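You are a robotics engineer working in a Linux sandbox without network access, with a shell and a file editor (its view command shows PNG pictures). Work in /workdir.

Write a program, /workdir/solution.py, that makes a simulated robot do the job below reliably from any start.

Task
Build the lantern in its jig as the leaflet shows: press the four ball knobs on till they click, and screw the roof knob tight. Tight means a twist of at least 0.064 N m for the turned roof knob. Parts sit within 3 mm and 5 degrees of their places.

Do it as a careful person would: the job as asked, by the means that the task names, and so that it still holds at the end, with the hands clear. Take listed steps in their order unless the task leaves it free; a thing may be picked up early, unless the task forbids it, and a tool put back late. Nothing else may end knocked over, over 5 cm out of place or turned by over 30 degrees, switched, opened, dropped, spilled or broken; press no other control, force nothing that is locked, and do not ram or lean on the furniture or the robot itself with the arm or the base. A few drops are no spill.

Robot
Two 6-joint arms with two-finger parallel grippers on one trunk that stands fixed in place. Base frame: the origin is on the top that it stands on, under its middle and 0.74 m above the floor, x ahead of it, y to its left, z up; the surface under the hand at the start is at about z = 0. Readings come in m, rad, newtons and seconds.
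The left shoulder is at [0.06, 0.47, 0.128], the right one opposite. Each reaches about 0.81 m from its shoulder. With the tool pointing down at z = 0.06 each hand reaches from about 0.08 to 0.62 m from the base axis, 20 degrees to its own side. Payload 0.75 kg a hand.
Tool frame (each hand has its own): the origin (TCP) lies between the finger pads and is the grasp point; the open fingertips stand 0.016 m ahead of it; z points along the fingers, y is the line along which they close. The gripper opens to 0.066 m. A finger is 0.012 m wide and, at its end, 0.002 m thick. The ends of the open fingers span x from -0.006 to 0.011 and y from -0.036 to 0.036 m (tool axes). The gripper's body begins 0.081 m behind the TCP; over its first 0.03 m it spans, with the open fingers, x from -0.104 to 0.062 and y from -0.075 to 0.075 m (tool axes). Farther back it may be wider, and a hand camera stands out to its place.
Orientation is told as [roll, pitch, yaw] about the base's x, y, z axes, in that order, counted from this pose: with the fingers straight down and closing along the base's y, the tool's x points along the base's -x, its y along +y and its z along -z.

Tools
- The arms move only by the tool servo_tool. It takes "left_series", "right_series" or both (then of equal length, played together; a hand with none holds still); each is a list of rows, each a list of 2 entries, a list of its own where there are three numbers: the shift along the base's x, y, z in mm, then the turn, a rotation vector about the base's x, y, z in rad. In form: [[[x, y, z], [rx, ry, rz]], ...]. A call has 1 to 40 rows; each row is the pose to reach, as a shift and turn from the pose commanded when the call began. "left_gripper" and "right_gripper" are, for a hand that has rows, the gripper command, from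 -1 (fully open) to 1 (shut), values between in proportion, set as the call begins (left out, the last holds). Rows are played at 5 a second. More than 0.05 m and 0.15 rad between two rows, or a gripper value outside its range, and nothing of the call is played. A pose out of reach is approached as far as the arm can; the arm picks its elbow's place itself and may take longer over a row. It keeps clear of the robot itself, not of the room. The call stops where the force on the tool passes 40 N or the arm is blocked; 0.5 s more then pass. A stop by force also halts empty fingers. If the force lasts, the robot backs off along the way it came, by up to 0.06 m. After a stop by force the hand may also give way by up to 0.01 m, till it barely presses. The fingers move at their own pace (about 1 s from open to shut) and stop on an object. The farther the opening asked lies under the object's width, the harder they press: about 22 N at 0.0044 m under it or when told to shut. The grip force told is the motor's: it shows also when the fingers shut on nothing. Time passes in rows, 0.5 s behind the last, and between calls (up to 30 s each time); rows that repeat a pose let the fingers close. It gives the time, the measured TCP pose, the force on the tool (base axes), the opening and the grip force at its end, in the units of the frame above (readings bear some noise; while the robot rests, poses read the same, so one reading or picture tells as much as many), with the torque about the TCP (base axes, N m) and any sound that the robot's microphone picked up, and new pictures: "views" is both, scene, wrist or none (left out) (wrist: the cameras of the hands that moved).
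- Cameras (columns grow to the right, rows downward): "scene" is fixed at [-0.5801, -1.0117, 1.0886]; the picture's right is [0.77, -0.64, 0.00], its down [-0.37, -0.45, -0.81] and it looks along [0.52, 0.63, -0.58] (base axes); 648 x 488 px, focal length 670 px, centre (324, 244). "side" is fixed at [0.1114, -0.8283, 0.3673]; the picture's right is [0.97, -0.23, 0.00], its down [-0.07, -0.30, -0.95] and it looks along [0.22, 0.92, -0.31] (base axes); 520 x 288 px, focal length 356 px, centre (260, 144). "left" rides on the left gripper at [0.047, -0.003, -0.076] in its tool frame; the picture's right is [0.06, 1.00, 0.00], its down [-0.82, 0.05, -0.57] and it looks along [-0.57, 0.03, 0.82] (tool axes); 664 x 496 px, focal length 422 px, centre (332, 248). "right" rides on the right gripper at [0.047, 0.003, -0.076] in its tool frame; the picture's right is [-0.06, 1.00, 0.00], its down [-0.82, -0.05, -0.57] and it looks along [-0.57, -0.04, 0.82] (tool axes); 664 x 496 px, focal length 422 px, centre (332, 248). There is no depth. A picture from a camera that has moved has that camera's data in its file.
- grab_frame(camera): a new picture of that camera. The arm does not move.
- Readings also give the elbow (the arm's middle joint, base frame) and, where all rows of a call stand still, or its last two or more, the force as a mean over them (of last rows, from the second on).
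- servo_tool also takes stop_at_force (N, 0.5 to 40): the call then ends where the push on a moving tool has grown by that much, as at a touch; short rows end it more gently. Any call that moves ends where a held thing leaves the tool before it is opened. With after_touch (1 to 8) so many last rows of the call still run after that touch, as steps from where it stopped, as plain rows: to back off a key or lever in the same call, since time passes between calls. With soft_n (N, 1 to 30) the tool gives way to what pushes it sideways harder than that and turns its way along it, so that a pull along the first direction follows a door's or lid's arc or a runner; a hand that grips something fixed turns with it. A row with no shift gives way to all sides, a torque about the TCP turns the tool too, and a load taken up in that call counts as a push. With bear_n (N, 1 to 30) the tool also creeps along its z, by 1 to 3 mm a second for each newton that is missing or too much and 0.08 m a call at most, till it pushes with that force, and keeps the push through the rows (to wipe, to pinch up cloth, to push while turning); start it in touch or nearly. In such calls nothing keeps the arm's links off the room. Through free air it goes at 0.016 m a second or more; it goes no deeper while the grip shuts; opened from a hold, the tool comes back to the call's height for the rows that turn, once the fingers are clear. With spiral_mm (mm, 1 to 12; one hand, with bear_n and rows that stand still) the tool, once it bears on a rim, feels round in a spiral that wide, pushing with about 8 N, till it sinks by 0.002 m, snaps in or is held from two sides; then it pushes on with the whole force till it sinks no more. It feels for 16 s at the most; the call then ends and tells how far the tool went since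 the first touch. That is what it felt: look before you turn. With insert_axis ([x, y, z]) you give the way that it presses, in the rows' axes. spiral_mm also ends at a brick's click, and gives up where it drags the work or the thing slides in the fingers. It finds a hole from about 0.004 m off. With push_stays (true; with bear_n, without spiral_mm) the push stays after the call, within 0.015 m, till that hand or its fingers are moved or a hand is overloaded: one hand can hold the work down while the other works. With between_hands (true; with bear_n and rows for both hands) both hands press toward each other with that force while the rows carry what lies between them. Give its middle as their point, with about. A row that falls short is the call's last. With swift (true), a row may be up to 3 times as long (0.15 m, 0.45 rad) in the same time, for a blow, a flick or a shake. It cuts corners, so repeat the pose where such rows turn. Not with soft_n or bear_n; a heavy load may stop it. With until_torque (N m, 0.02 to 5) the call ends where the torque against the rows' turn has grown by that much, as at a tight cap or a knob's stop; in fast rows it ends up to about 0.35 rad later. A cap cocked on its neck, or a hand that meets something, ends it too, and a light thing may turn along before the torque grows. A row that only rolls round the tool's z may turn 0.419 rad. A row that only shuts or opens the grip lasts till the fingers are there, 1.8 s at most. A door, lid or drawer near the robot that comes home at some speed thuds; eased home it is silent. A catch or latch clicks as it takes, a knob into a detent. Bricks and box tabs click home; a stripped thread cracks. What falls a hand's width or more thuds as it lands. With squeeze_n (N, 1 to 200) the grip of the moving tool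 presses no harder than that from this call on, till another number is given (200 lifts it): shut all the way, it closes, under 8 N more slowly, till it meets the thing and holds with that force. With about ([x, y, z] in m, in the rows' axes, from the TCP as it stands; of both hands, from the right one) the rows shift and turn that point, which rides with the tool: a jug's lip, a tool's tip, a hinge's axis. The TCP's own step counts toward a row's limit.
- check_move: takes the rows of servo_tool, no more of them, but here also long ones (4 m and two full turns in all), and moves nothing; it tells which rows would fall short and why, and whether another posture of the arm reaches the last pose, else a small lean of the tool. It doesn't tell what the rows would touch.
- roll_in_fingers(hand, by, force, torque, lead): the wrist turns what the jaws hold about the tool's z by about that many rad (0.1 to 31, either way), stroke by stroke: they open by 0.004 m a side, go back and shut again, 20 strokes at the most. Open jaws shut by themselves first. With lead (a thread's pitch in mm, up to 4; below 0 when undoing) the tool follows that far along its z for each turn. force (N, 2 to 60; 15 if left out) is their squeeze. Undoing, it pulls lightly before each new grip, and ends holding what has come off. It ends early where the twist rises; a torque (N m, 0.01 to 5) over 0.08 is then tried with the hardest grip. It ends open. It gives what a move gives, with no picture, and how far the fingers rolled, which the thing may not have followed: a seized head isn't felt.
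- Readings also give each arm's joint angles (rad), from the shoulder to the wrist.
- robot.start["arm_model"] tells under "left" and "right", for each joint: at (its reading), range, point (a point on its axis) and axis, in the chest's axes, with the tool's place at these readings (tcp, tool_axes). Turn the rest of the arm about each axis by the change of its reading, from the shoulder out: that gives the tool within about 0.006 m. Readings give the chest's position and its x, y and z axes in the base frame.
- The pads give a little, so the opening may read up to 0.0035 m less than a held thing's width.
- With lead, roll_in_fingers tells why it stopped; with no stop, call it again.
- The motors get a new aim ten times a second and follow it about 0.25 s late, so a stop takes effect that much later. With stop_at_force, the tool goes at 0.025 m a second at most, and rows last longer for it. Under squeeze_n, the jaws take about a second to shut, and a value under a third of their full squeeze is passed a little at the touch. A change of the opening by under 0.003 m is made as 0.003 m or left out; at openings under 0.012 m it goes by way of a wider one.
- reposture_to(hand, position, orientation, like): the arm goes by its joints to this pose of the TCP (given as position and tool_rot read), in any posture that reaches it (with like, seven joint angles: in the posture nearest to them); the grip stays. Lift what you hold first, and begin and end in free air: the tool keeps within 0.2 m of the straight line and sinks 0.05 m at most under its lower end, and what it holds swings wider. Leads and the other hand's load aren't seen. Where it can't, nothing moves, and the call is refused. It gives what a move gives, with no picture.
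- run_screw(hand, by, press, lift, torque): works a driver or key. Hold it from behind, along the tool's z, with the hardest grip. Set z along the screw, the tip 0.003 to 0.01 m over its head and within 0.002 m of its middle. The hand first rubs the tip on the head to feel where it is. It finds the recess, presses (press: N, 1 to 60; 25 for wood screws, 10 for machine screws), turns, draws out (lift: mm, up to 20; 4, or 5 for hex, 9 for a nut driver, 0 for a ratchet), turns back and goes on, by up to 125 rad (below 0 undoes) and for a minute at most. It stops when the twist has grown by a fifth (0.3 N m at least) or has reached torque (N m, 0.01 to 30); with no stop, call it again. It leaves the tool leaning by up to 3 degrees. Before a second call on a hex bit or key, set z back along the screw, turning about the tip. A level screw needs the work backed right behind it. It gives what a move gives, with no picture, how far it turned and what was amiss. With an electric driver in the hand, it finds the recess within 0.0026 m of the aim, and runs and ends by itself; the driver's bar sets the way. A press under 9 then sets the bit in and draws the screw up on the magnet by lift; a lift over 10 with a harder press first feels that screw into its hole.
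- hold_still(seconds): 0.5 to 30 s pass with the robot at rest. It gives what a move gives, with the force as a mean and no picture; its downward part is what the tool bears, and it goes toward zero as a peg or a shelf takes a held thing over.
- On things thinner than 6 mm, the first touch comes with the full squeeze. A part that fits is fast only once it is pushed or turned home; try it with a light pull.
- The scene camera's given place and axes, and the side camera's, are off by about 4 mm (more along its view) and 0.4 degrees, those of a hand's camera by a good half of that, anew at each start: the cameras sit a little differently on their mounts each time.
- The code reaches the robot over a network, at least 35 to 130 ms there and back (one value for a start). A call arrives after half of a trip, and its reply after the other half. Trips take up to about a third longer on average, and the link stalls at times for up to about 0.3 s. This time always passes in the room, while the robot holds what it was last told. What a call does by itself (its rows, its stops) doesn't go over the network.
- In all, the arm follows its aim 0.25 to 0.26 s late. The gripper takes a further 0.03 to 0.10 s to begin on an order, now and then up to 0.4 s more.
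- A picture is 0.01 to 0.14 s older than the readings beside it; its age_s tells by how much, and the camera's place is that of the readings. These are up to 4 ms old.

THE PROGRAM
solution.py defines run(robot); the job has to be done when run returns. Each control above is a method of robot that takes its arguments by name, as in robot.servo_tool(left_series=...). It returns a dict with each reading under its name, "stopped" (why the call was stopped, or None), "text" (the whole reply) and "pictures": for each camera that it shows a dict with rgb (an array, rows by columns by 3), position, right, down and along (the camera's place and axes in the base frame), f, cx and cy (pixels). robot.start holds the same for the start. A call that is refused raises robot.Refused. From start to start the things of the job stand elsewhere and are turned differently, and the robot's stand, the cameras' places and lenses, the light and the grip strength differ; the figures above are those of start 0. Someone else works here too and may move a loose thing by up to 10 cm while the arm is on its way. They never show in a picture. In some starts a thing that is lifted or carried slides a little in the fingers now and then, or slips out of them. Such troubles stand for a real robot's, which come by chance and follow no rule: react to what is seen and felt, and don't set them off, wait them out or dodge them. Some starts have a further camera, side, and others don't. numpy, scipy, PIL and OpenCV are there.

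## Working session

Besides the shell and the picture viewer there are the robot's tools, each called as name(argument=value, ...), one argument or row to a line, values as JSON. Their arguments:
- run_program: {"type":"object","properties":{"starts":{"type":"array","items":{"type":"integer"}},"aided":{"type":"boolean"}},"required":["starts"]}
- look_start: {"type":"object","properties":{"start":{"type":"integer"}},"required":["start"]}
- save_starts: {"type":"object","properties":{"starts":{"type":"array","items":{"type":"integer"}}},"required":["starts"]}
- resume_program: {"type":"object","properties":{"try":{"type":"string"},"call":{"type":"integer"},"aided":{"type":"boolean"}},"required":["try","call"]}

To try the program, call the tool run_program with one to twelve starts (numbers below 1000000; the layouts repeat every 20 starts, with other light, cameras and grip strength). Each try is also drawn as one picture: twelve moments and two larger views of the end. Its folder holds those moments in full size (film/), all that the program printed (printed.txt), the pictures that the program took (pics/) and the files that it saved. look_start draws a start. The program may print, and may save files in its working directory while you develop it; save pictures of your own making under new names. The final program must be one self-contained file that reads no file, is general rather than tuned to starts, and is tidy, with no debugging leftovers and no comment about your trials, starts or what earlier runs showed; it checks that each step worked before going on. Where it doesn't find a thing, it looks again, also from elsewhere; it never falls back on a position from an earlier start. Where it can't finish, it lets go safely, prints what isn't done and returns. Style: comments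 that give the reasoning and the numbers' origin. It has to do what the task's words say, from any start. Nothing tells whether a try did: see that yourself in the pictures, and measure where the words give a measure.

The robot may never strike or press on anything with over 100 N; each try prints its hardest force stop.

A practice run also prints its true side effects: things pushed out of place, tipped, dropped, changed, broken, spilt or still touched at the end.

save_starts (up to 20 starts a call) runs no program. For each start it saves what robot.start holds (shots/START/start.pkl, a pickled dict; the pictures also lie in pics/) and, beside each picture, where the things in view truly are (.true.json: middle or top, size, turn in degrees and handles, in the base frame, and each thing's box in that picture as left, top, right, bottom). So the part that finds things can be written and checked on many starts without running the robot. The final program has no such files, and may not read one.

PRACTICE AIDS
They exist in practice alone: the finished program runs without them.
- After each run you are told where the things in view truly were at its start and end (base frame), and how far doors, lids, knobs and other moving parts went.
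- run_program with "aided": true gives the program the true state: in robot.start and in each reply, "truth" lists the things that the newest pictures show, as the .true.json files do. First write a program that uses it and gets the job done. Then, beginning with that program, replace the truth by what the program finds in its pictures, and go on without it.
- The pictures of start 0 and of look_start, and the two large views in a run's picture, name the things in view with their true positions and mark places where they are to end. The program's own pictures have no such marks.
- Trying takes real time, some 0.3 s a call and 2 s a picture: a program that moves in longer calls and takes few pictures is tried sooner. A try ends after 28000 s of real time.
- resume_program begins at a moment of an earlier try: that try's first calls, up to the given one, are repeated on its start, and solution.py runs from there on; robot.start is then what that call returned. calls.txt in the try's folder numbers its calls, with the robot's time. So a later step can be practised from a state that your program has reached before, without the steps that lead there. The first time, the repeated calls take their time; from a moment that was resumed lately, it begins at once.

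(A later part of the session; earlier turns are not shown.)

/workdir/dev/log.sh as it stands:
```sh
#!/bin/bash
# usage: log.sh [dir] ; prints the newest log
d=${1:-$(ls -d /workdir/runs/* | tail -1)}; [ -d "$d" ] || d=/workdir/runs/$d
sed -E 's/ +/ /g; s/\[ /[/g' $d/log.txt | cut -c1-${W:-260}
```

```bash
cd /workdir; ls; wc -l src/*.py; for n in 40 42 43; do echo == $n; W=220 dev/log.sh 017_start$n | grep -A0 STROKE; done
```

```text
bak
dev
pics
runs
shots
solution.py
src
start0
v
   107 src/a_geom.py
   302 src/b_shapes.py
   324 src/c_vision.py
    75 src/d_chain.py
   170 src/e_arm.py
   177 src/f_world.py
   139 src/g_find.py
   222 src/h_plan.py
   141 src/i_rig.py
    59 src/j_joints.py
   137 src/k_look.py
   356 src/l_task.py
  2209 total
== 40
606/1254 STROKES left lean 35 span 152
--
619/1288 STROKE h 66.5 sq 5 w 27.4 27.4 twist 0.011 [0.4 1.2 3.2 -0.1 -0.3 -0.1] [(90.0, 0, 0.148), (-31.0, 0, 0.214)]
--
628/1312 STROKE h 66.0 sq 5 w 27.4 27.1 twist 0.050 [-0.5 -0.1 0.4 0.0 0.1 -0.2] []
--
635/1332 STROKE h 65.6 sq 5 w 27.4 27.4 twist 0.015 [-0.0 -0.0 -2.9 0.6 0.2 0.2] []
--
641/1349 STROKE h 65.2 sq 5 w 27.4 27.4 twist 0.016 [-0.1 -0.4 -1.6 0.4 0.1 0.2] [(89.0, 0, 0.148), (-124.0, 0, 0.212)]
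--
646/1367 STROKE h 64.8 sq 5 w 27.6 27.4 twist 0.017 [-0.8 0.1 -0.6 0.3 0.2 0.0] []
--
652/1386 STROKE h 64.5 sq 5 w 27.4 27.4 twist 0.024 [-0.5 -0.6 -1.5 0.2 0.2 0.2] []
--
658/1403 STROKE h 64.0 sq 5 w 27.4 27.6 twist 0.018 [0.2 -0.7 -0.1 0.2 0.2 0.3] [(89.0, 0, 0.148), (154.0, 0, 0.211)]
--
664/1422 STROKE h 63.7 sq 5 w 27.4 27.4 twist 0.001 [-1.0 1.0 -0.3 0.2 -0.0 -0.1] []
--
670/1441 STROKE h 63.2 sq 5 w 27.1 27.4 twist -0.051 [0.8 0.3 -1.2 0.2 -0.1 -0.1] []
--
677/1460 STROKE h 62.8 sq 5 w 27.4 27.6 twist 0.019 [-0.4 1.0 0.1 0.1 0.1 0.2] [(89.0, 0, 0.148), (63.0, 0, 0.21)]
--
684/1480 STROKE h 62.3 sq 5 w 27.4 27.1 twist 0.037 [-0.2 1.4 -2.3 0.5 0.1 -0.0] []
--
691/1500 STROKE h 61.9 sq 5 w 27.4 27.4 twist -0.018 [0.3 0.2 -0.4 0.0 -0.0 0.1] []
--
698/1518 STROKE h 61.5 sq 5 w 27.4 27.4 twist 0.005 [-0.4 -0.5 -0.3 -0.0 0.1 0.1] [(90.0, 0, 0.148), (-28.0, 0, 0.209)]
--
705/1539 STROKE h 61.1 sq 5 w 27.4 27.6 twist 0.014 [0.8 1.1 -0.4 0.0 0.2 0.2] []
--
710/1556 STROKE h 60.7 sq 5 w 27.6 27.8 twist 0.013 [1.1 0.3 -1.0 0.0 0.4 0.1] []
--
718/1577 STROKE h 60.7 sq 5 w 27.6 27.6 twist -0.008 [3.0 2.8 -0.9 0.0 0.4 0.9] [(88.0, 0, 0.148), (-170.0, 0, 0.208)]
--
725/1598 STROKE h 60.7 sq 5 w 27.6 27.6 twist 0.034 [2.2 1.8 -0.8 0.3 0.3 0.9] []
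--
733/1618 STROKE h 60.7 sq 5 w 27.6 27.6 twist 0.048 [1.2 1.0 -0.6 0.2 0.4 0.3] [(88.0, 0, 0.148), (-172.0, 0, 0.208)]
--
743/1641 STROKE h 60.7 sq 5 w 27.6 27.6 twist 0.011 [0.5 3.5 0.0 0.3 0.0 0.3] [(88.0, 1, 0.148), (-172.0, 1, 0.209)]
--
751/1661 STROKE h 60.7 sq 3 w 27.6 27.6 twist -0.043 [1.9 3.1 -0.4 0.3 0.4 0.6] [(88.0, 0, 0.148), (-172.0, 0, 0.209)]
--
759/1682 STROKE h 60.7 sq 8 w 27.6 26.9 twist -0.035 [4.3 3.3 -1.1 0.4 0.2 1.1] [(88.0, 0, 0.148), (-177.0, 0, 0.208)]
--
769/1704 STROKE h 60.7 sq 12 w 27.1 26.9 twist -0.031 [3.6 2.6 -0.5 0.4 0.2 1.2] [(88.0, 0, 0.148), (-179.0, 0, 0.208)]
== 42
630/1240 STROKES left lean 35 span 144
--
640/1270 STROKE h 66.5 sq 5 w 27.5 27.5 twist 0.023 [-0.3 0.2 0.3 0.0 0.1 -0.1] [(88.0, 0, 0.148), (-51.0, 0, 0.214)]
--
649/1291 STROKE h 66.1 sq 5 w 27.6 27.6 twist 0.009 [-0.7 1.5 1.4 0.2 0.1 -0.0] []
--
655/1309 STROKE h 65.8 sq 5 w 27.6 27.6 twist 0.031 [-0.1 0.5 1.4 -0.2 0.1 -0.1] []
--
665/1330 STROKE h 65.3 sq 5 w 27.3 27.3 twist 0.010 [-0.0 0.7 1.7 -0.3 0.2 0.1] [(89.0, 0, 0.148), (-119.0, 0, 0.213)]
--
670/1347 STROKE h 64.9 sq 5 w 27.4 27.3 twist 0.029 [0.2 0.5 0.7 -0.0 0.3 0.1] []
--
677/1366 STROKE h 64.5 sq 5 w 27.5 27.5 twist 0.013 [0.3 0.4 1.1 -0.1 0.1 0.1] []
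--
684/1384 STROKE h 64.1 sq 5 w 27.7 27.7 twist -0.008 [-0.6 -0.0 0.6 -0.0 0.2 0.1] [(90.0, 0, 0.148), (170.0, 0, 0.211)]
--
689/1400 STROKE h 63.7 sq 5 w 27.5 27.3 twist -0.032 [0.8 0.4 0.0 -0.0 0.3 0.2] []
--
695/1418 STROKE h 63.3 sq 5 w 27.4 27.4 twist -0.007 [0.1 0.2 1.3 -0.0 0.0 0.2] []
--
701/1435 STROKE h 62.9 sq 5 w 27.6 27.7 twist 0.032 [0.3 0.5 0.1 -0.0 0.1 0.3] [(89.0, 0, 0.148), (108.0, 0, 0.21)]
--
710/1456 STROKE h 62.5 sq 5 w 27.5 27.3 twist -0.049 [-0.4 0.6 1.2 -0.1 0.1 0.3] []
--
715/1473 STROKE h 62.1 sq 5 w 27.3 27.3 twist 0.029 [-0.4 1.1 1.7 -0.0 0.2 0.1] []
--
721/1490 STROKE h 61.8 sq 5 w 27.6 27.6 twist -0.012 [0.4 0.5 0.7 -0.2 0.3 0.1] [(90.0, 0, 0.148), (43.0, 0, 0.209)]
--
727/1508 STROKE h 61.3 sq 5 w 27.7 27.7 twist 0.004 [-0.3 0.9 0.1 0.1 0.3 -0.1] []
--
732/1524 STROKE h 61.0 sq 5 w 27.5 27.3 twist -0.029 [3.8 2.9 0.6 0.4 0.2 0.7] []
--
738/1541 STROKE h 60.7 sq 5 w 27.7 27.3 twist -0.018 [2.2 3.0 0.9 0.3 0.4 0.4] [(88.0, 0, 0.148), (158.0, 0, 0.208)]
--
745/1560 STROKE h 60.7 sq 5 w 27.7 27.3 twist -0.013 [3.1 1.6 1.0 -0.1 0.3 0.5] []
--
750/1576 STROKE h 60.7 sq 5 w 27.6 27.4 twist -0.041 [2.7 1.4 0.9 -0.1 0.1 0.5] []
--
756/1593 STROKE h 60.6 sq 5 w 27.5 27.4 twist -0.053 [-0.0 -0.2 0.9 0.0 0.2 0.5] [(88.0, 0, 0.148), (152.0, 0, 0.208)]
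--
762/1610 STROKE h 60.6 sq 5 w 27.5 27.4 twist 0.014 [2.1 1.9 1.0 -0.1 0.3 0.5] [(88.0, 0, 0.148), (151.0, 0, 0.208)]
--
772/1632 STROKE h 60.6 sq 3 w 27.6 27.5 twist -0.058 [1.3 2.0 1.7 0.4 0.2 0.4] [(88.0, 0, 0.148), (151.0, 0, 0.209)]
--
778/1649 STROKE h 60.7 sq 8 w 27.4 27.3 twist -0.020 [3.2 2.9 1.2 0.4 0.2 0.4] [(88.0, 0, 0.148), (149.0, 0, 0.208)]
--
788/1669 STROKE h 60.7 sq 12 w 27.1 27.1 twist -0.073 [3.3 2.8 1.6 0.4 0.0 0.9] [(87.0, 0, 0.148), (149.0, 0, 0.209)]
--
795/1686 STROKE h 60.7 sq 17 w 26.9 25.3 twist -0.036 [6.0 4.9 2.2 0.4 0.0 1.0] [(87.0, 1, 0.148), (149.0, 1, 0.209)]
--
802/1703 STROKE h 60.7 sq 200 w 26.8 25.3 twist -0.064 [5.9 4.6 1.8 0.3 0.1 1.3] [(86.0, 1, 0.148), (148.0, 1, 0.209)]
--
808/1719 STROKE h 60.7 sq 200 w 26.8 25.3 twist -0.088 [6.1 4.5 1.9 0.4 0.1 1.3] [(86.0, 1, 0.148), (148.0, 1, 0.209)]
--
818/1741 STROKE h 60.7 sq 5 w 27.3 27.5 twist -0.015 [0.6 0.5 0.9 0.3 0.2 0.3] [(87.0, 0, 0.148), (148.0, 0, 0.208)]
== 43
599/1236 STROKES left lean 0 span 270
--
613/1276 STROKE h 66.3 sq 5 w 27.7 27.7 twist -0.037 [-0.2 -0.0 0.0 0.2 -0.0 0.3] [(178.0, 0, 0.148), (140.0, 0, 0.213)]
--
618/1299 STROKE h 65.6 sq 5 w 27.7 27.7 twist -0.018 [-0.4 0.1 -1.4 0.3 0.2 0.1] []
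--
623/1322 STROKE h 64.8 sq 5 w 27.7 27.7 twist -0.062 [-0.1 0.1 -1.4 0.3 0.0 0.2] []
--
629/1346 STROKE h 64.0 sq 5 w 27.7 27.7 twist -0.049 [-0.6 0.4 -1.0 0.3 0.1 0.1] [(178.0, 0, 0.148), (54.0, 0, 0.211)]
--
634/1369 STROKE h 63.2 sq 5 w 27.7 27.7 twist -0.054 [-0.8 0.6 0.3 0.1 -0.0 0.3] []
--
639/1392 STROKE h 62.5 sq 5 w 27.4 27.4 twist -0.045 [-0.3 0.5 -1.1 0.3 0.2 0.2] []
--
645/1415 STROKE h 61.7 sq 5 w 27.4 27.4 twist -0.016 [-0.6 -0.2 -0.6 0.2 0.1 0.1] [(178.0, 0, 0.148), (-30.0, 0, 0.209)]
--
650/1438 STROKE h 61.0 sq 5 w 27.4 27.7 twist -0.036 [0.8 0.9 -1.1 0.3 0.1 0.4] []
--
658/1465 STROKE h 60.5 sq 5 w 27.7 27.7 twist -0.083 [1.3 1.1 -0.2 0.0 -0.1 0.6] []
--
664/1488 STROKE h 60.5 sq 5 w 27.7 27.7 twist -0.062 [1.5 -0.1 -0.1 -0.0 -0.1 0.6] [(177.0, 0, 0.148), (134.0, 0, 0.208)]
--
670/1511 STROKE h 60.5 sq 5 w 27.7 27.7 twist -0.055 [1.1 0.2 0.1 0.1 -0.1 0.5] [(178.0, 0, 0.148), (134.0, 0, 0.208)]
--
676/1534 STROKE h 60.5 sq 3 w 27.7 27.7 twist -0.045 [0.7 -0.1 -0.4 0.2 -0.1 0.6] [(178.0, 0, 0.148), (134.0, 0, 0.208)]
--
682/1557 STROKE h 60.4 sq 8 w 27.4 27.4 twist -0.075 [0.8 0.3 0.1 -0.0 -0.0 0.7] [(177.0, 0, 0.148), (132.0, 0, 0.209)]
--
688/1580 STROKE h 60.5 sq 12 w 27.4 27.0 twist -0.132 [0.5 0.1 1.0 -0.0 -0.2 1.0] [(177.0, 0, 0.148), (126.0, 0, 0.209)]
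--
694/1603 STROKE h 60.5 sq 17 w 27.0 27.0 twist -0.139 [0.9 -0.3 0.4 -0.1 -0.0 1.0] [(177.0, 0, 0.148), (126.0, 0, 0.209)]
--
700/1625 STROKE h 60.4 sq 200 w 27.0 27.0 twist -0.201 [1.1 0.5 0.2 0.1 -0.1 1.5] [(175.0, 0, 0.148), (124.0, 0, 0.209)]
--
706/1648 STROKE h 60.4 sq 200 w 27.0 27.0 twist -0.210 [0.5 -0.1 -0.0 0.1 -0.1 1.3] [(175.0, 0, 0.148), (124.0, 0, 0.209)]
--
712/1671 STROKE h 60.4 sq 5 w 27.4 27.4 twist 0.007 [0.2 -0.6 -0.3 0.0 -0.0 0.3] [(176.0, 0, 0.148), (125.0, 0, 0.208)]
```

```bash
cd /workdir; cat src/l_task.py
```

```text
# ---------------------------------------------------------------- handling parts

# How a part may lie otherwise than expected between the fingers (tool axes, about the pads):
# as it was gripped, and after it has slid.
IN_HAND = spread((1.0, 0.4, 1.0), (1.0, 2.5, 1.2))
SLID = spread((7, 0.6, 7), (1.5, 6, 1.5))


class Builder(Surveyor):
    def fetch(self, part, seat, depth):
        """Grips the part so that it can be set on the seat. Returns the plan for that."""
        width = GRIPS[part.name][0] * MM
        for _ in range(6):
            plan = plan_grip(self.world, part, seat, 0 if part.built else LIFT, depth)
            if plan is None:
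                raise Trouble(f"no hand reaches both the {part.name} and its place")
            arm, grip = plan.arm, plan.pick @ plan.grip
            note('FETCH', part.name, arm.name, 'lean %.0f cost %.1f' % (np.arcsin(plan.grip[0, 2]) / DEG, plan.cost), apply(plan.grip, PAD) / MM, part.T[:2, 3] / MM, seat[:2, 3] / MM)  #dev
            if self.approach(arm, part, grip, min(OPEN, width + 20 * MM)):
                self.grip(arm, 0)
                note('  gripped %.1f' % (arm.width / MM), difference(arm.T, part.T @ grip) / spread(1, 1))  #dev
                if holds(arm, part):
                    self.take_hold(arm, part)
                    return plan
                self.grip(arm, width + 20 * MM)
                self.glide(arm, arm.T @ offset(z=-50))
            if part.built:
                break
            self.search(part)
        raise Trouble(f"the fingers do not get hold of the {part.name}")

    def approach(self, arm, part, grip, width):
        """Brings the open fingers round the part, looking twice on the way. False if it is gone."""
        postures = arm.joints(np.array([part.T @ grip @ offset(z=-back) for back in (50, 0)]))

        def there():
            if part.loose:
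                return self.locate(part, [arm], [STANDING])
            # It is known from many pictures, and this camera sees a panel only edge on.
            return self.locate(part, [arm], [spread(0.2, 0.2)], 0.25 if part.shape.dark else 0.5)

        self.travel(arm, postures[0], postures[1:], **opening(arm, max(width, 46 * MM)))
        if not there():
            return False
        self.glide(arm, part.T @ grip @ offset(z=-22), **opening(arm, width))
        self.settle(arm, part.T @ grip @ offset(z=-22), PAD, spread(2.5, 1.5), 3)
        self.glide(arm, part.T @ grip, 8 * MM)
        if not there():
            self.glide(arm, arm.T @ offset(z=-50))
            return False
        self.settle(arm, part.T @ grip, PAD, spread(0.9, 1), 6)
        return True

    def take_hold(self, arm, part):
        """The fingers centre what they grip, and square it to their faces."""
        _, count, spots = GRIPS[part.name]
        local = pose(-PAD) @ inverse(arm.T) @ part.T
        across = np.round(local[1, :3]) if count <= 4 else local[1, :3]
        local = pose(rotation=turn(np.cross(local[:3, :3] @ unit(across * (1, 1, 0)), EY))) @ local
        middles = apply(local, spin(2, np.arange(4) * np.pi / 2)[:, :3, :3] @ spots[0] * MM)
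        part.source, part.firm = part.T, False
        part.put(shifted(local, PAD - EY * middles[norm(middles).argmin(), 1]), IN_HAND, arm, pose(PAD))
        arm.held = part

    def measure(self, arm, doubt, least=0.5):
        """Both cameras look at the held part and at what it is to join."""
        if not holds(arm, arm.held):
            raise Trouble(f"the {arm.held.name} has left the fingers")
        fit = self.look(self.world.other(arm), arm)
        before = arm.held.T  #dev
        found = fit.seek(arm.held, [IN_HAND * doubt, IN_HAND, SLID], least)
        told('measure', fit, arm.held, before)  #dev
        return found

    def find_in_hand(self, arm, watch):
        """A pose in the fingers is believed if it is the expected one, or is seen from two sides."""
        part = arm.held
        likely = [part.local]
        pad = pose(apply(inverse(part.local), PAD))
        for least in 0.62, 0.62, 0.6, 0.55, 0.5:
            watch()
            part.put(likely[0], IN_HAND, arm, pose(PAD))
            if self.measure(arm, 0.05, least):
                if any((abs(difference(part.local @ pad, other @ pad)) < 2.5 * IN_HAND).all() for other in likely):
                    return
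                likely.append(part.local)
        raise Trouble(f"the {part.name} is not seen in the fingers")

    def offer(self, arm, joint, seat):
        """Sets the held part's foot into the joint."""
        part, used = arm.held, []
        foot = joint.spots.mean(0)

        def mouth():
            return offset(z=joint.depth) @ seat()

        def gaps():
            return (apply(part.T, joint.spots) - apply(mouth(), joint.spots)) / MM

        def watch():
            self.watch(self.world.other(arm), part, joint.mates, apply(mouth(), joint.spots), used)

        def hover():
            # The last millimetres are the shoulder's alone: it is about level with the joint, so
            # the foot goes nearly straight down, and friction holds the other joints where they are.
            q = arm.joints(mouth() @ inverse(part.local))
            down = np.eye(6)[1] * MM / -arm.chain.jacobian(q, apply(mouth(), foot))[2, 1]
            return arm.tool(q - 3.5 * down), apply(part.local, foot), down

        self.find_in_hand(arm, watch)
        T, point, _ = hover()
        self.settle(arm, offset(z=joint.over - 3.5) @ T, point, spread((1.2, 1.2, 5), 0.8), 5)
        self.glide(arm, offset(z=1) @ T, 6 * MM)
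        for attempt in range(12):
            if attempt % 3 == 0:
                watch()
            if not self.measure(arm, 0.2 if attempt else 0.05):
                self.find_in_hand(arm, watch)
            T, point, down = hover()
            self.settle(arm, T, point, joint.tolerance, 14)
            start, above, slack = arm.q, gaps()[:, 2].mean(), 0
            for push in range(4, 20, 3):
                self.lean(arm, start + (above + push) * down)
                sunk = -gaps()[:, 2].mean()
                note('  peck %.1f' % push, gaps().mean(0), (arm.q - start) * 1e3)  #dev
                if sunk < -1:
                    # Still in the air: what was pushed so far went into friction.
                    slack = push - sunk - 2
                    if abs(gaps()[:, :2]).max() > 1.5:
                        break
                # Each millimetre by which the foot stays behind presses with about 1 N.
                elif sunk > np.clip(joint.depth - 2, 2, 7) or push - sunk > slack + 5.5:
                    break
            self.world.shake()
            # Arm and pads give by a few millimetres, so only the pictures can tell.
            if sunk > joint.bite and self.measure(arm, 0.5):
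                note('  gaps', gaps().ravel())  #dev
                if gaps()[:, 2].max() < -joint.bite and abs(gaps()[:, :2]).max() < 2.8:
                    return
            self.follow(arm, np.linspace(arm.q, start - down, 4)[1:])
            self.world.shake()
        raise Trouble(f"the {part.name} does not go in")

    def lean(self, arm, q):
        """Aims the shoulder alone at q, from wherever it is aimed now."""
        aim = arm.chain.joints(arm.command)
        aim[1] = arm.rest_for(q)[1] + LEAD[1]
        self.play({arm: [arm.chain.tool(aim)] * 2})

    def bear(self, arm, T, point, before, force):
        """Stays at T, while the downward force through a point of the tool frame changes."""
        q = arm.joints(T)
        forces = np.linspace(before, force, 3 + int(abs(force - before) / 3))[1:]
        self.follow(arm, np.tile(q, (len(forces), 1)), -np.outer(forces, arm.chain.jacobian(q, apply(T, point))[2]))

    def carry(self, arm, seat, height):
        """Lifts the held part and brings it to so many mm over the seat."""
        home = seat @ inverse(arm.held.local)
        way = [offset(z=z) @ home for z in np.linspace(height, 0, 2 + int(height / 60))] + [home @ offset(z=-50)]
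        postures = arm.joints(np.array(way))
        self.travel(arm, postures[0], postures[1:])
        arm.claim = postures

    def press_home(self, arm, joint, seat, extra):
        """Lowers the part along its joint and bears on it; on a ball, until it clicks."""
        part = arm.held
        point = apply(part.local, joint.spots.mean(0))

        def above():
            return (part.T[2, 3] - seat()[2, 3]) / MM

        for height in [*np.arange(above() - 18, 15, -50), 0]:
            self.glide(arm, offset(z=height) @ seat() @ inverse(part.local), 7 * MM)
            note('  stage', difference(part.T, offset(z=height) @ seat()) / spread(1, 1))  #dev
            if above() > height + 9:
                raise Trouble(f"the {part.name} sticks")
        aim, before = seat() @ inverse(part.local), 0
        for force in joint.forces:
            aim = shifted(aim, 0.6 * (seat() - part.T)[:3, 3] * (1, 1, 0))
            self.bear(arm, aim, point, before, force + extra)
            before = force + extra
            note('  lowered', force, difference(part.T, seat()) / spread(1, 1))  #dev
            if self.clicked:
                break
        if before > 3:
            # An arm that springs back all at once pulls the ball off again.
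            self.bear(arm, seat() @ inverse(part.local), point, before, 2)

    @property
    def clicked(self):
        return self.sounds.rfind("snap") > self.sounds.rfind("pop")

    def let_go(self, arm, T):
        part = arm.held
        self.grip(arm, min(OPEN, (GRIPS[part.name][0] + 10) * MM))
        arm.held, arm.claim = None, []
        part.put(T, spread(0.7, 0.8))
        self.glide(arm, arm.T @ offset(z=-50))

    def set_in(self, part, joint):
        """Takes the part to its joint and sees it home; after a mishap it goes on from where things are."""
        world = self.world
        self.sounds, plan = "", None

        def seat():
            return joint.seat() @ plan.place @ inverse(plan.pick)

        for attempt in range(5):
            try:
                if not part.arm:
                    plan = self.fetch(part, joint.seat(), joint.depth + joint.over)
                    if part.built:
                        plan = plan._replace(place=inverse(joint.seat()) @ part.source @ plan.pick)
                        plan = plan._replace(place=spin(2, yaw_of(plan.place)))
                    else:
                        self.glide(plan.arm, offset(z=LIFT) @ plan.arm.T, 8 * MM)
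                if not part.built:
                    self.carry(plan.arm, seat(), joint.depth + joint.over)
                    self.offer(plan.arm, joint, seat)
                    part.built = True
                self.press_home(plan.arm, joint, seat, 2 * attempt)
                if part is world.knob:
                    self.start_thread(plan.arm)
                self.let_go(plan.arm, seat())
                self.check(part, joint, seat)
                part.firm, part.joint = True, joint.name
                return
            except Trouble as trouble:
                note('MISHAP', trouble)  #dev
                if attempt == 4 or plan is None:
                    raise trouble
                self.recover(part, joint, seat)

    def check(self, part, joint, seat):
        self.world.shake()
        doubts = [spread(0, 0), spread(2, 2), spread((2, 2, 8), 3)]
        if not (self.locate(part, self.world.arms, doubts[:1], 0.6) or self.inspect(part, doubts)):
            part.built = part.found = False
            raise Trouble(f"the {part.name} is not seen in its place")
        error = difference(part.T @ pose(part.shape.centre), seat() @ pose(part.shape.centre))
        note('PLACED', part.name, error / spread(1, 1))  #dev
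        if norm(error[:3]) > 2.5 * MM or norm(error[3:]) > 4 * DEG:
            raise Trouble(f"the {part.name} sits {norm(error[:3]) / MM:.1f} mm off its place")
        if len(joint.forces) > 1 and not self.clicked:
            raise Trouble(f"the {part.name} has not clicked")

    def recover(self, part, joint, seat):
        arm = part.arm
        if arm:
            self.grip(arm, 0)
        if arm and holds(arm, part):
            if not self.clicked:
                rise = seat()[2, 3] / MM + joint.depth + joint.over - part.T[2, 3] / MM
                self.glide(arm, offset(z=max(rise, 0) if len(arm.claim) else LIFT) @ arm.T, 8 * MM)
                part.built = False
        elif arm:
            near = norm((part.T - seat())[:2, 3]) < 5 * MM
            self.let_go(arm, part.T)
            part.put(seat(), spread(1, 1))
            part.built = near and self.inspect(part, [spread(0, 0), spread((2, 2, 8), 3)])
            if not part.built:
                part.put(part.source, spread(1, 1))
                self.search(part)
        elif not part.found:
            self.search(part)
        self.world.shake()

    def sweep(self, arm, axis, grip, a, b, force):
        """Circles the hand about the upright axis from angle a to b, bearing down on it."""
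        postures = arm.joints(axis @ spin(2, a + (b - a) * eased(3 + int(abs(b - a) / 0.135))) @ grip)
        return self.follow(arm, postures, np.array([-force * arm.chain.jacobian(q, axis[:3, 3])[2] for q in postures]))

    def start_thread(self, arm):
        """Turns the knob as far as the grip in which it came allows, so that it stays on."""
        knob = arm.held
        axis, grip = pose(knob.T[:3, 3]) @ spin(2, yaw_of(knob.T)), inverse(knob.local)
        angles = np.arange(0, -120, -4) * DEG
        tools = axis @ spin(2, angles) @ grip
        q = arm.joints(np.array([tools, tools @ offset(z=-50)]))
        reach = np.argmin(np.r_[(arm.chain.allows(q) & (q[..., 2] > 30 * DEG)).all(0), False])
        if reach > 1 and self.draw_back(self.world.other(arm)):
            self.sweep(arm, axis, grip, 0, angles[reach - 1], 2)

    def screw(self):
        world, knob, roof = self.world, self.world.knob, self.world.roof

        def height():
            return (inverse(roof.T) @ knob.T)[2, 3] / MM

        def axis():
            return pose(apply(roof.T, max(height(), ROOF_TOP) * MM * EZ))

        stroke = plan_stroke(world, axis())
        if stroke is None:
            raise Trouble("no hand can turn the roof knob")
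        arm, grip, start, span = stroke
        note('STROKES', arm.name, 'lean %.0f span %.0f' % (np.arcsin(grip[0, 2]) / DEG, span / DEG))  #dev
        middle = start - span / 2
        postures = arm.joints(axis() @ spin(2, np.linspace(start, start - span, 8)) @ grip)
        self.travel(arm, arm.joints(axis() @ spin(2, middle) @ grip @ offset(z=-35)), postures, **opening(arm, 50 * MM))
        arm.claim = postures
        self.glide(arm, axis() @ spin(2, middle) @ grip)
        self.sweep(arm, axis(), grip, middle, start, 0)
        self.watch(world.other(arm), knob, [roof], axis()[None, :3, 3], [])
        squeezes = [5, 5, 3, 8, 12, 17, 200, 200, 5]
        for count in range(50):
            world.shake()
            roof.loosen(spread((0.4, 0.4, 0.1), (0.3, 0.3, 1)))
            self.locate(knob, world.arms, [spread((0.7, 0.7, 0.7), 0.5), spread(2, 2)])
            seated = height() < ROOF_TOP + 0.5 or len(squeezes) < 9 or count * span > 45
            if not squeezes:
                break
            squeeze = squeezes.pop(0) if seated else 5
            self.settle(arm, axis() @ spin(2, start) @ grip, PAD, spread((1, 1, 1.5), 1.5), 4)
            self.grip(arm, 0, squeeze_n=squeeze)
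            width = arm.width
            reply = self.sweep(arm, axis(), grip, start, start - span, 1.5)
            truth = [t for t in self.robot.grab_frame(camera='scene').get('truth', []) if 'roof' in t['name']] if seated or count % 3 == 0 else []  #dev
            note('STROKE h %.1f sq %d w %.1f %.1f twist %.3f' % (height(), squeeze, width / MM, arm.width / MM, np.dot(reply[arm.name + '_moment'], arm.reading[:3, 2])), difference(arm.T @ pose(PAD), axis() @ spin(2, start - span) @ grip @ pose(PAD)) / spread(1, 1), [(t['yaw'], t['tilt'], t['foot_top_z'][0]) for t in truth])  #dev
            self.grip(arm, 46 * MM)
            self.sweep(arm, axis(), grip, start - span, start, 0)
        self.sweep(arm, axis(), grip, start, middle, 0)
        self.glide(arm, arm.T @ offset(z=-45))
        arm.claim = []

    def build_next(self):
        """Of the first step that is not complete, the hardest joint goes first, while there is
        most room and most choice. False if all parts are in."""
        world = self.world
        for parts, joints in assembly(world):
            joints = [joint for joint in joints if all(part.joint != joint.name for part in parts)]
            parts = [part for part in parts if not part.joint]
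            if parts:
                break
        else:
            return False
        for part in parts:
            if not part.found:
                self.search(part)
        plans = [[plan_grip(world, part, joint.seat(), LIFT, joint.depth + joint.over) for joint in joints]
                 for part in parts]
        costs = np.array([[plan.cost if plan else 99 for plan in row] for row in plans])
        i, j = max(zip(*linear_sum_assignment(costs**2)), key=lambda pair: costs[pair] % 99)
        self.set_in(parts[i], joints[j])
        return True

    def steps(self):  #dev
        return [self.find_station, lambda: self.survey(self.world.parts, least=4)] + [self.build_next] * 16 + [self.screw, lambda: [self.draw_back(a) for a in self.world.arms]]  #dev


def holds(arm, part):
    """The pads give by up to 3.5 mm, and a thin part touches where the fingers' faces recede."""
    width = GRIPS[part.name][0] * MM
    return max(width - 6 * MM, 0.6 * MM) < arm.width < width + 2 * MM
```

```bash
cd /workdir; cat src/a_geom.py src/b_shapes.py
```

```text
import collections
import copy
import functools
import itertools

import cv2
import numpy as np
from scipy.optimize import linear_sum_assignment
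from scipy.spatial import ConvexHull
from scipy.spatial.transform import Rotation

MM = 1e-3
DEG = np.pi / 180
EX, EY, EZ = np.eye(3)
CORNERS = np.array([(1, 1), (-1, 1), (-1, -1), (1, -1)])


# ---------------------------------------------------------------- poses

def turn(vector):
    return cv2.Rodrigues(np.asarray(vector, float))[0]


def turn_vector(matrix):
    return Rotation.from_matrix(matrix).as_rotvec()


def spin(axis, angles):
    """Turns about the x, y or z axis (0, 1, 2), for one angle or an array of them."""
    i, j = (axis + 1) % 3, (axis + 2) % 3
    out = np.zeros(np.shape(angles) + (4, 4))
    out[..., axis, axis] = out[..., 3, 3] = 1
    out[..., i, i] = out[..., j, j] = np.cos(angles)
    out[..., j, i] = np.sin(angles)
    out[..., i, j] = -out[..., j, i]
    return out


def pose(position=(0, 0, 0), rotation=None):
    out = np.eye(4)
    out[:3, 3] = position
    if rotation is not None:
        out[:3, :3] = rotation
    return out


def offset(x=0, y=0, z=0):
    """A pure shift, given in mm."""
    return pose(np.array([x, y, z]) * MM)


def inverse(T):
    return np.linalg.inv(T)


def apply(T, points):
    return np.asarray(points) @ T[:3, :3].T + T[:3, 3]


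def shifted(T, shift):
    return pose(shift) @ T


def nudged(T, step):
    """T shifted by step[:3] and turned about its own origin by step[3:] (outer axes)."""
    return pose(T[:3, 3] + step[:3], turn(step[3:]) @ T[:3, :3])


def difference(A, B):
    """The step for which nudged(B, step) is A."""
    return np.r_[A[:3, 3] - B[:3, 3], turn_vector(A[:3, :3] @ B[:3, :3].T)]


def yaw_of(T):
    return np.arctan2(T[1, 0] - T[0, 1], T[0, 0] + T[1, 1])


def tilt_of(T):
    return np.arccos(np.clip(T[2, 2], -1, 1))


def wrap(angle, period=2 * np.pi):
    return (angle + period / 2) % period - period / 2


def norm(v):
    return np.sqrt(dot(v, v))


def dot(a, b):
    return np.einsum("...i,...i", a, b)


def unit(v):
    return v / np.maximum(norm(v), 1e-12)[..., None]


def grid(xs, ys, z):
    return np.stack(np.broadcast_arrays(xs[:, None], ys[None, :], z), -1)


def spread(shift, angle):
    """Six standard deviations from one or three in mm and one or three in degrees."""
    return np.r_[np.ones(3) * shift * MM, np.ones(3) * angle * DEG]


note = snap = checkpoint = lambda *a, **k: None  #dev


# ---------------------------------------------------------------- shapes

def rectangle(hx, hy, z, at=(0, 0)):
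    return np.c_[CORNERS * (hx, hy) + at, np.full(4, z)]


def circle(radius, z, at=(0, 0), count=12):
    angles = (np.arange(count) + 0.5) * 2 * np.pi / count
    return np.c_[at[0] + radius * np.cos(angles), at[1] + radius * np.sin(angles), np.full(count, z)]


def edge_points(points, along, one, other, dark):
    """Rows of: a point on an edge, the edge's direction, a vector across each of the two faces
    that meet there, and whether those faces are darker than what lies beyond the edge."""
    return np.stack(np.broadcast_arrays(points, unit(along), one, other, float(dark)), 1)


class Shape:
    """Edges to look for, convex solids that hide things, and boxes to steer clear of.
    The methods that build it take mm."""

    def __init__(self, dark=False, spacing=5, hue=1.0):
        self.dark, self.spacing, self.hue = dark, spacing, hue
        self.edges = self.windows = np.zeros((0, 5, 3))
        self.planes, self.starts = np.zeros((0, 4)), []
        self.corners, self.boxes = np.zeros((0, 3)), np.zeros((0, 2, 3))
        self.cylinders, self.spheres = [], []

    def line(self, a, b, one, other=None, dark=None):
        a, b, one = np.array([a, b, one], float) * MM
        count = max(2, round(norm(b - a) / MM / self.spacing))
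        points = np.linspace(a, b, count + 2)[1:-1]
        self.edges = np.r_[self.edges, edge_points(
            points, b - a, one, one if other is None else other * MM, self.dark if dark is None else dark)]

    def ring(self, radius, z, at=(0, 0), dark=False):
        points = circle(radius, z, at, int(8 + radius)) * MM
        inward = np.r_[at, z] * MM - points
        self.edges = np.r_[self.edges, edge_points(points, np.cross(EZ, inward), inward, inward, dark)]

    def rim(self, corners, dark=True):
        """The outline of a hole."""
        for a, b in zip(corners, np.roll(corners, 1, 0)):
            self.line(a, b, 2 * corners.mean(0) - a - b, dark=dark)

    def walls(self, low, high, bottom=True, top=True):
        """The edges of a block between two rectangles."""
        for i in range(4):
            self.line(low[i - 1], high[i - 1], low[i] - low[i - 1], low[i - 2] - low[i - 1])
            for here, there, wanted in (low, high, bottom), (high, low, top):
                if wanted:
                    self.line(here[i - 1], here[i], here[i - 2] - here[i - 1], there[i] - here[i])

    def solid(self, corners, grow=-0.25, box=True):
        """It is shrunk a little, so that it does not hide its own edges."""
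        corners = np.asarray(corners) * MM
        planes = np.unique(ConvexHull(corners).equations.round(7) + 0.0, axis=0)
        self.starts.append(len(self.planes))
        self.planes = np.r_[self.planes, planes - [0, 0, 0, grow * MM]]
        self.corners = np.r_[self.corners, corners]
        self.centre = (self.corners.min(0) + self.corners.max(0)) / 2
        self.radius = norm(self.corners - self.centre).max()
        if box:
            self.box(corners / MM)

    def box(self, corners):
        low, high = corners.min(0) * MM, corners.max(0) * MM
        self.boxes = np.r_[self.boxes, [[(low + high) / 2, (high - low) / 2]]]

    def block(self, hx, hy, z0, z1, at=(0, 0), bottom=True, edges=True, box=True):
        low, high = rectangle(hx, hy, z0, at), rectangle(hx, hy, z1, at)
        self.solid(np.r_[low, high], box=box)
        if edges:
            self.walls(low, high, bottom)

    def cylinder(self, radius, z0, z1):
        self.solid(np.r_[circle(radius, z0), circle(radius, z1)])
        self.cylinders.append(np.array([radius, z0, z1]) * MM)

    def sphere(self, radius, z, floor):
        slices = np.linspace(np.arcsin((floor - z) / radius), 1.3, 5)
        self.solid(np.vstack([circle(radius * np.cos(a), z + radius * np.sin(a)) for a in slices]))
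        self.spheres.append(np.array([radius, z, floor]) * MM)

    def filling(self):
        """Spheres (x, y, z, radius) that stand for the thing while it is carried."""
        out = []
        for centre, half in self.boxes:
            radius = max(1.15 * half.min(), 4 * MM)
            reach = np.maximum(half - radius / 1.15, 0)
            spots = [np.linspace(-r, r, 1 + int(np.ceil(r / (9 * MM) - 0.05))) for r in reach]
            out += [np.r_[centre + spot, radius] for spot in itertools.product(*spots)]
        return np.array(out)

    def edges_from(self, eye):
        """The fixed edges, and the outlines of round parts as they appear from there."""
        out = [self.edges]
        if abs(eye[1]) > 0.3 * norm(eye - self.centre):     # at a grazing angle no light comes through
            out.append(self.windows)
        for radius, z0, z1 in self.cylinders:
            if norm(eye[:2]) > 2 * radius:
                heights = np.linspace(z0, z1, int(6 + (z1 - z0) / (6 * MM)))[1:-1, None] * EZ
                for side in -1, 1:
                    outward = turn(side * np.arccos(radius / norm(eye[:2])) * EZ) @ unit(eye * (1, 1, 0))
                    inward = -radius * outward
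                    out.append(edge_points(heights - inward, EZ, inward, inward, False))
        for radius, z, floor in self.spheres:
            ray = eye - z * EZ
            near = radius / norm(ray)
            across = np.linalg.svd(ray[None])[2][1:]
            inward = -radius * (circle(np.sqrt(max(1 - near**2, 0)), 0, count=36)[:, :2] @ across
                                + near * unit(ray))
            rows = edge_points(z * EZ - inward, np.cross(ray, inward), inward, inward, False)
            out.append(rows[rows[:, 0, 2] > floor])
        return np.concatenate(out)

    def hides(self, eye, points):
        rays = points - eye
        reach = np.clip(rays @ (self.centre - eye) / dot(rays, rays), 0, 1)
        hidden = norm(eye + reach[:, None] * rays - self.centre) < self.radius
        if hidden.any():
            slope = rays[hidden] @ self.planes[:, :3].T + 1e-12
            crossing = -(self.planes @ np.r_[eye, 1]) / slope
            enter = np.maximum.reduceat(np.where(slope < 0, crossing, 0), self.starts, axis=1)
            leave = np.minimum.reduceat(np.where(slope > 0, crossing, 1), self.starts, axis=1)
            hidden[hidden] = (enter < leave).any(1)
        return hidden


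# The kit's dimensions, measured by fitting these models to pictures from the hand cameras.
# Bevels make most edges appear about 0.15 mm inside the round figure.
PITCH = 56              # from the lantern's axis to each post, along x and along y
BASE_TOP = 26
POST_LENGTH = 120
FRAME_THICKNESS = 10
ROOF_TOP = 60
STUD_TOP = 69
RACK_PLACES = (-93, -31, 31, 93)


def jig_shape():
    shape = Shape()
    shape.block(89, 89, 0, 4, bottom=False)
    for a, b in CORNERS:
        shape.block(*(6.5, 30)[::b], 4, 12.8, (a * 82.4, 0)[::b], bottom=False)
        shape.ring(3.25, 13.1, (a * 82.4, b * 18))
        shape.ring(3.25, 13.1, (a * 18, b * 82.4))
    return shape


def base_shape():
    """Origin on the bench under its middle."""
    shape = Shape()
    shape.block(74.85, 74.85, 4, 25.2, edges=False)
    shape.walls(rectangle(74.85, 74.85, 4), rectangle(74.85, 74.85, 25.85), bottom=False)
    shape.ring(25.2, 25.85, dark=True)
    for corner in CORNERS:
        shape.rim(rectangle(6.45, 6.45, 25.15, corner * PITCH))
    return shape


def rack_shape(hx, hy, top):
    shape = Shape(spacing=6)
    shape.block(hx, hy, 0, top)
    for x in -62, 62:
        shape.ring(3.25, top + 0.3, (x, 0))
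    return shape


def post_shape(tenon=6.0):
    """Origin at the shoulder over the tenon."""
    half, groove, core = 10.85, 2.67, 6.06
    shape = Shape(spacing=9)
    shape.box(np.array([(-half, -half, 0), (half, half, POST_LENGTH)]))
    shape.block(core, core, 0, POST_LENGTH, edges=False, box=False)
    up = POST_LENGTH * EZ
    for a, b in CORNERS:
        lip = (half - groove) / 2
        shape.block(lip, lip, 0, POST_LENGTH, (a * (half - lip), b * (half - lip)), edges=False, box=False)
        corner = np.array([a, b, 0]) * half
        shape.line(corner, corner + up, -2 * lip * a * EX, -2 * lip * b * EY)
        for out, side in (a * EX, b * EY), (b * EY, a * EX):
            mouth = half * out + groove * side
            shape.line(mouth, mouth + up, -2 * groove * side, dark=True)
            shape.line(mouth + up, mouth + up - (half - core) * out, -2 * groove * side, dark=True)
            for end, back in (0 * up, up), (up, -up):
                for start in mouth, corner:
                    shape.line(start + end, (mouth + corner) / 2 + end, -2 * lip * out, back)
    shape.cylinder(4, POST_LENGTH, POST_LENGTH + 19)
    shape.ring(3.9, POST_LENGTH + 19.2)
    shape.spacing = 3
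    shape.block(tenon, tenon, -13.5, 0, edges=False)
    shape.walls(rectangle(tenon, tenon, -13.7), rectangle(tenon, tenon, 0), top=False)
    return shape


def panel_shape(half=49.15, high=118.0, stile=12.2, rail=11.3, brace=3.25, slant=52.5, thick=1.9):
    """A frame with two crossed braces. Origin in the middle of the lower edge; it lies in its xz plane."""
    shape = Shape(dark=True, spacing=6)
    low, top = rectangle(half, thick, 0), rectangle(half, thick, high)
    shape.box(np.r_[low, top])
    middle, inner, slope = high / 2 * EZ, np.array([half - stile, 0, high / 2 - rail]), np.tan(slant * DEG)
    rise = brace * np.hypot(1, slope)
    for a, b in CORNERS:
        mirror = np.array([a, 1, b])
        # Half of a side window and half of a top window, each as its sides and the way into the bar.
        side, upper = inner[0] * EX + (inner[0] * slope - rise) * EZ, (inner[2] - rise) / slope * EX + inner[2] * EZ
        across = 2 * brace * unit(EZ - slope * EX)
        for start, end, inward in ((rise / slope * EX, side, across), (inner[0] * EX, side, stile * EX),
                                   (rise * EZ, upper, -across), (inner[2] * EZ, upper, rail * EZ)):
            for face in thick * EY, -thick * EY:
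                shape.line(middle + start * mirror + face, middle + end * mirror + face, inward * mirror, -2 * face)
    shape.windows, shape.edges, shape.spacing = shape.edges, shape.windows, 4
    shape.walls(low, top)
    for a in -1, 1:
        shape.block(stile / 2, thick, 0, high, (a * (half - stile / 2), 0), edges=False, box=False)
        shape.block(half, thick, *(high / 2 + a * np.array([inner[2], high / 2])), edges=False, box=False)
        shape.solid([middle + (i * inner[0], j * thick, a * i * inner[0] * slope + k * rise)
                     for i, j, k in itertools.product((-1, 1), repeat=3)], box=False)
    return shape


def frame_shape():
    shape = Shape()
    shape.walls(rectangle(74.8, 74.8, 0.1), rectangle(74.8, 74.8, 9.9))
    shape.rim(rectangle(40.1, 40.1, 9.9), dark=False)
    for a, b in CORNERS:
        shape.block(*(17.3, 74.8)[::b], 0, 10, (a * 57.5, 0)[::b], edges=False)
        shape.ring(4.65, 9.9, (a * PITCH, b * PITCH), dark=True)
    return shape


def ball_shape(r=10.93, z=9.4, hue=2.5):
    shape = Shape(hue=hue)
    shape.sphere(r, z, 0)
    return shape


def candle_shape():
    shape = Shape(hue=1.5)
    shape.cylinder(24, 0, 65)
    shape.ring(24, 0.5)
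    shape.ring(23.7, 65)
    return shape


def roof_shape(half=45.8, lip=8.3, eaves=11.5, neck=15.85, ridge=40.6, top=60.0, stud=2.8, plug=39.0):
    shape = Shape(spacing=4)
    shape.block(plug, plug, 0, lip, edges=False, box=False)
    under, low, high = rectangle(half, half, lip), rectangle(half, half, eaves), rectangle(neck, neck, ridge)
    shape.solid(np.r_[under, low, high], box=False)
    shape.walls(low, high, bottom=False, top=False)
    shape.walls(under, low, top=False)
    shape.rim(low, dark=False)
    shape.rim(high, dark=False)
    for share in np.arange(3) / 3:
        shape.box(np.r_[low + share * (high - low), low + (share + 1 / 3) * (high - low)])
    shape.block(neck, neck, ridge, top, bottom=False)
    shape.cylinder(stud, top, 69)
    return shape


def knob_shape(collar=14.0, high=11.8, r=12.42, z=30.95, hue=2.2):
    shape = Shape(hue=hue)
    shape.cylinder(collar, 0, high)
    shape.ring(collar, 0.3)
    shape.ring(collar, high)
    shape.solid(np.r_[circle(collar, high), circle(6, high + 5)], box=False)
    shape.solid(np.r_[circle(6, high), circle(6, z)], box=False)
    shape.sphere(r, z, z - 9)
    return shape


def leaflet_shape(half=210.0, back=148.0, high=266.0):
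    """A board that leans back on a prop; origin in the middle of its foot."""
    shape = Shape(spacing=12)
    face = np.array([(0, -half, 2), (0, half, 2), (back, half, high), (back, -half, high)])
    shape.rim(face, dark=False)
    shape.solid(np.r_[face, face * (1, 1, 0)], box=False)
    for share in np.arange(10) / 10:
        shape.box(np.array([(share * back, -half, 0), (back + 40, half, (share + 0.1) * high)]))
    return shape


# One finger in the tool frame, with its gripping face at y = 0: sections at the tip, the widest
# place and the root, as (x from, x to, y from, y to, z).
FINGER = np.array([(-1.8, 8.05, 0, 2.1, 16), (-23.7, 22, 6.1, 27.6, -45), (-17, 17, 6.1, 28, -70)])


def finger_shape(side):
    """With the three edges that stand against the background in the hand's own camera."""
    shape = Shape(dark=True, spacing=1.5)
    mirror = np.array([1, side, 1])
    shape.solid([np.array([s[i], s[j], s[4]]) * mirror for s in FINGER for i in (0, 1) for j in (2, 3)],
                grow=1.2)
    for a, b, inward in (((-1.8, 0, 16), (8.05, 0, 16), EY), ((-1.8, 0, 16), (-18.35, 4.58, -30), EY),
                         ((8.05, 2.1, 16), (13.4, 12.96, -10), -EX)):
        shape.line(a * mirror, b * mirror, 3 * inward * mirror)
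    return shape
```

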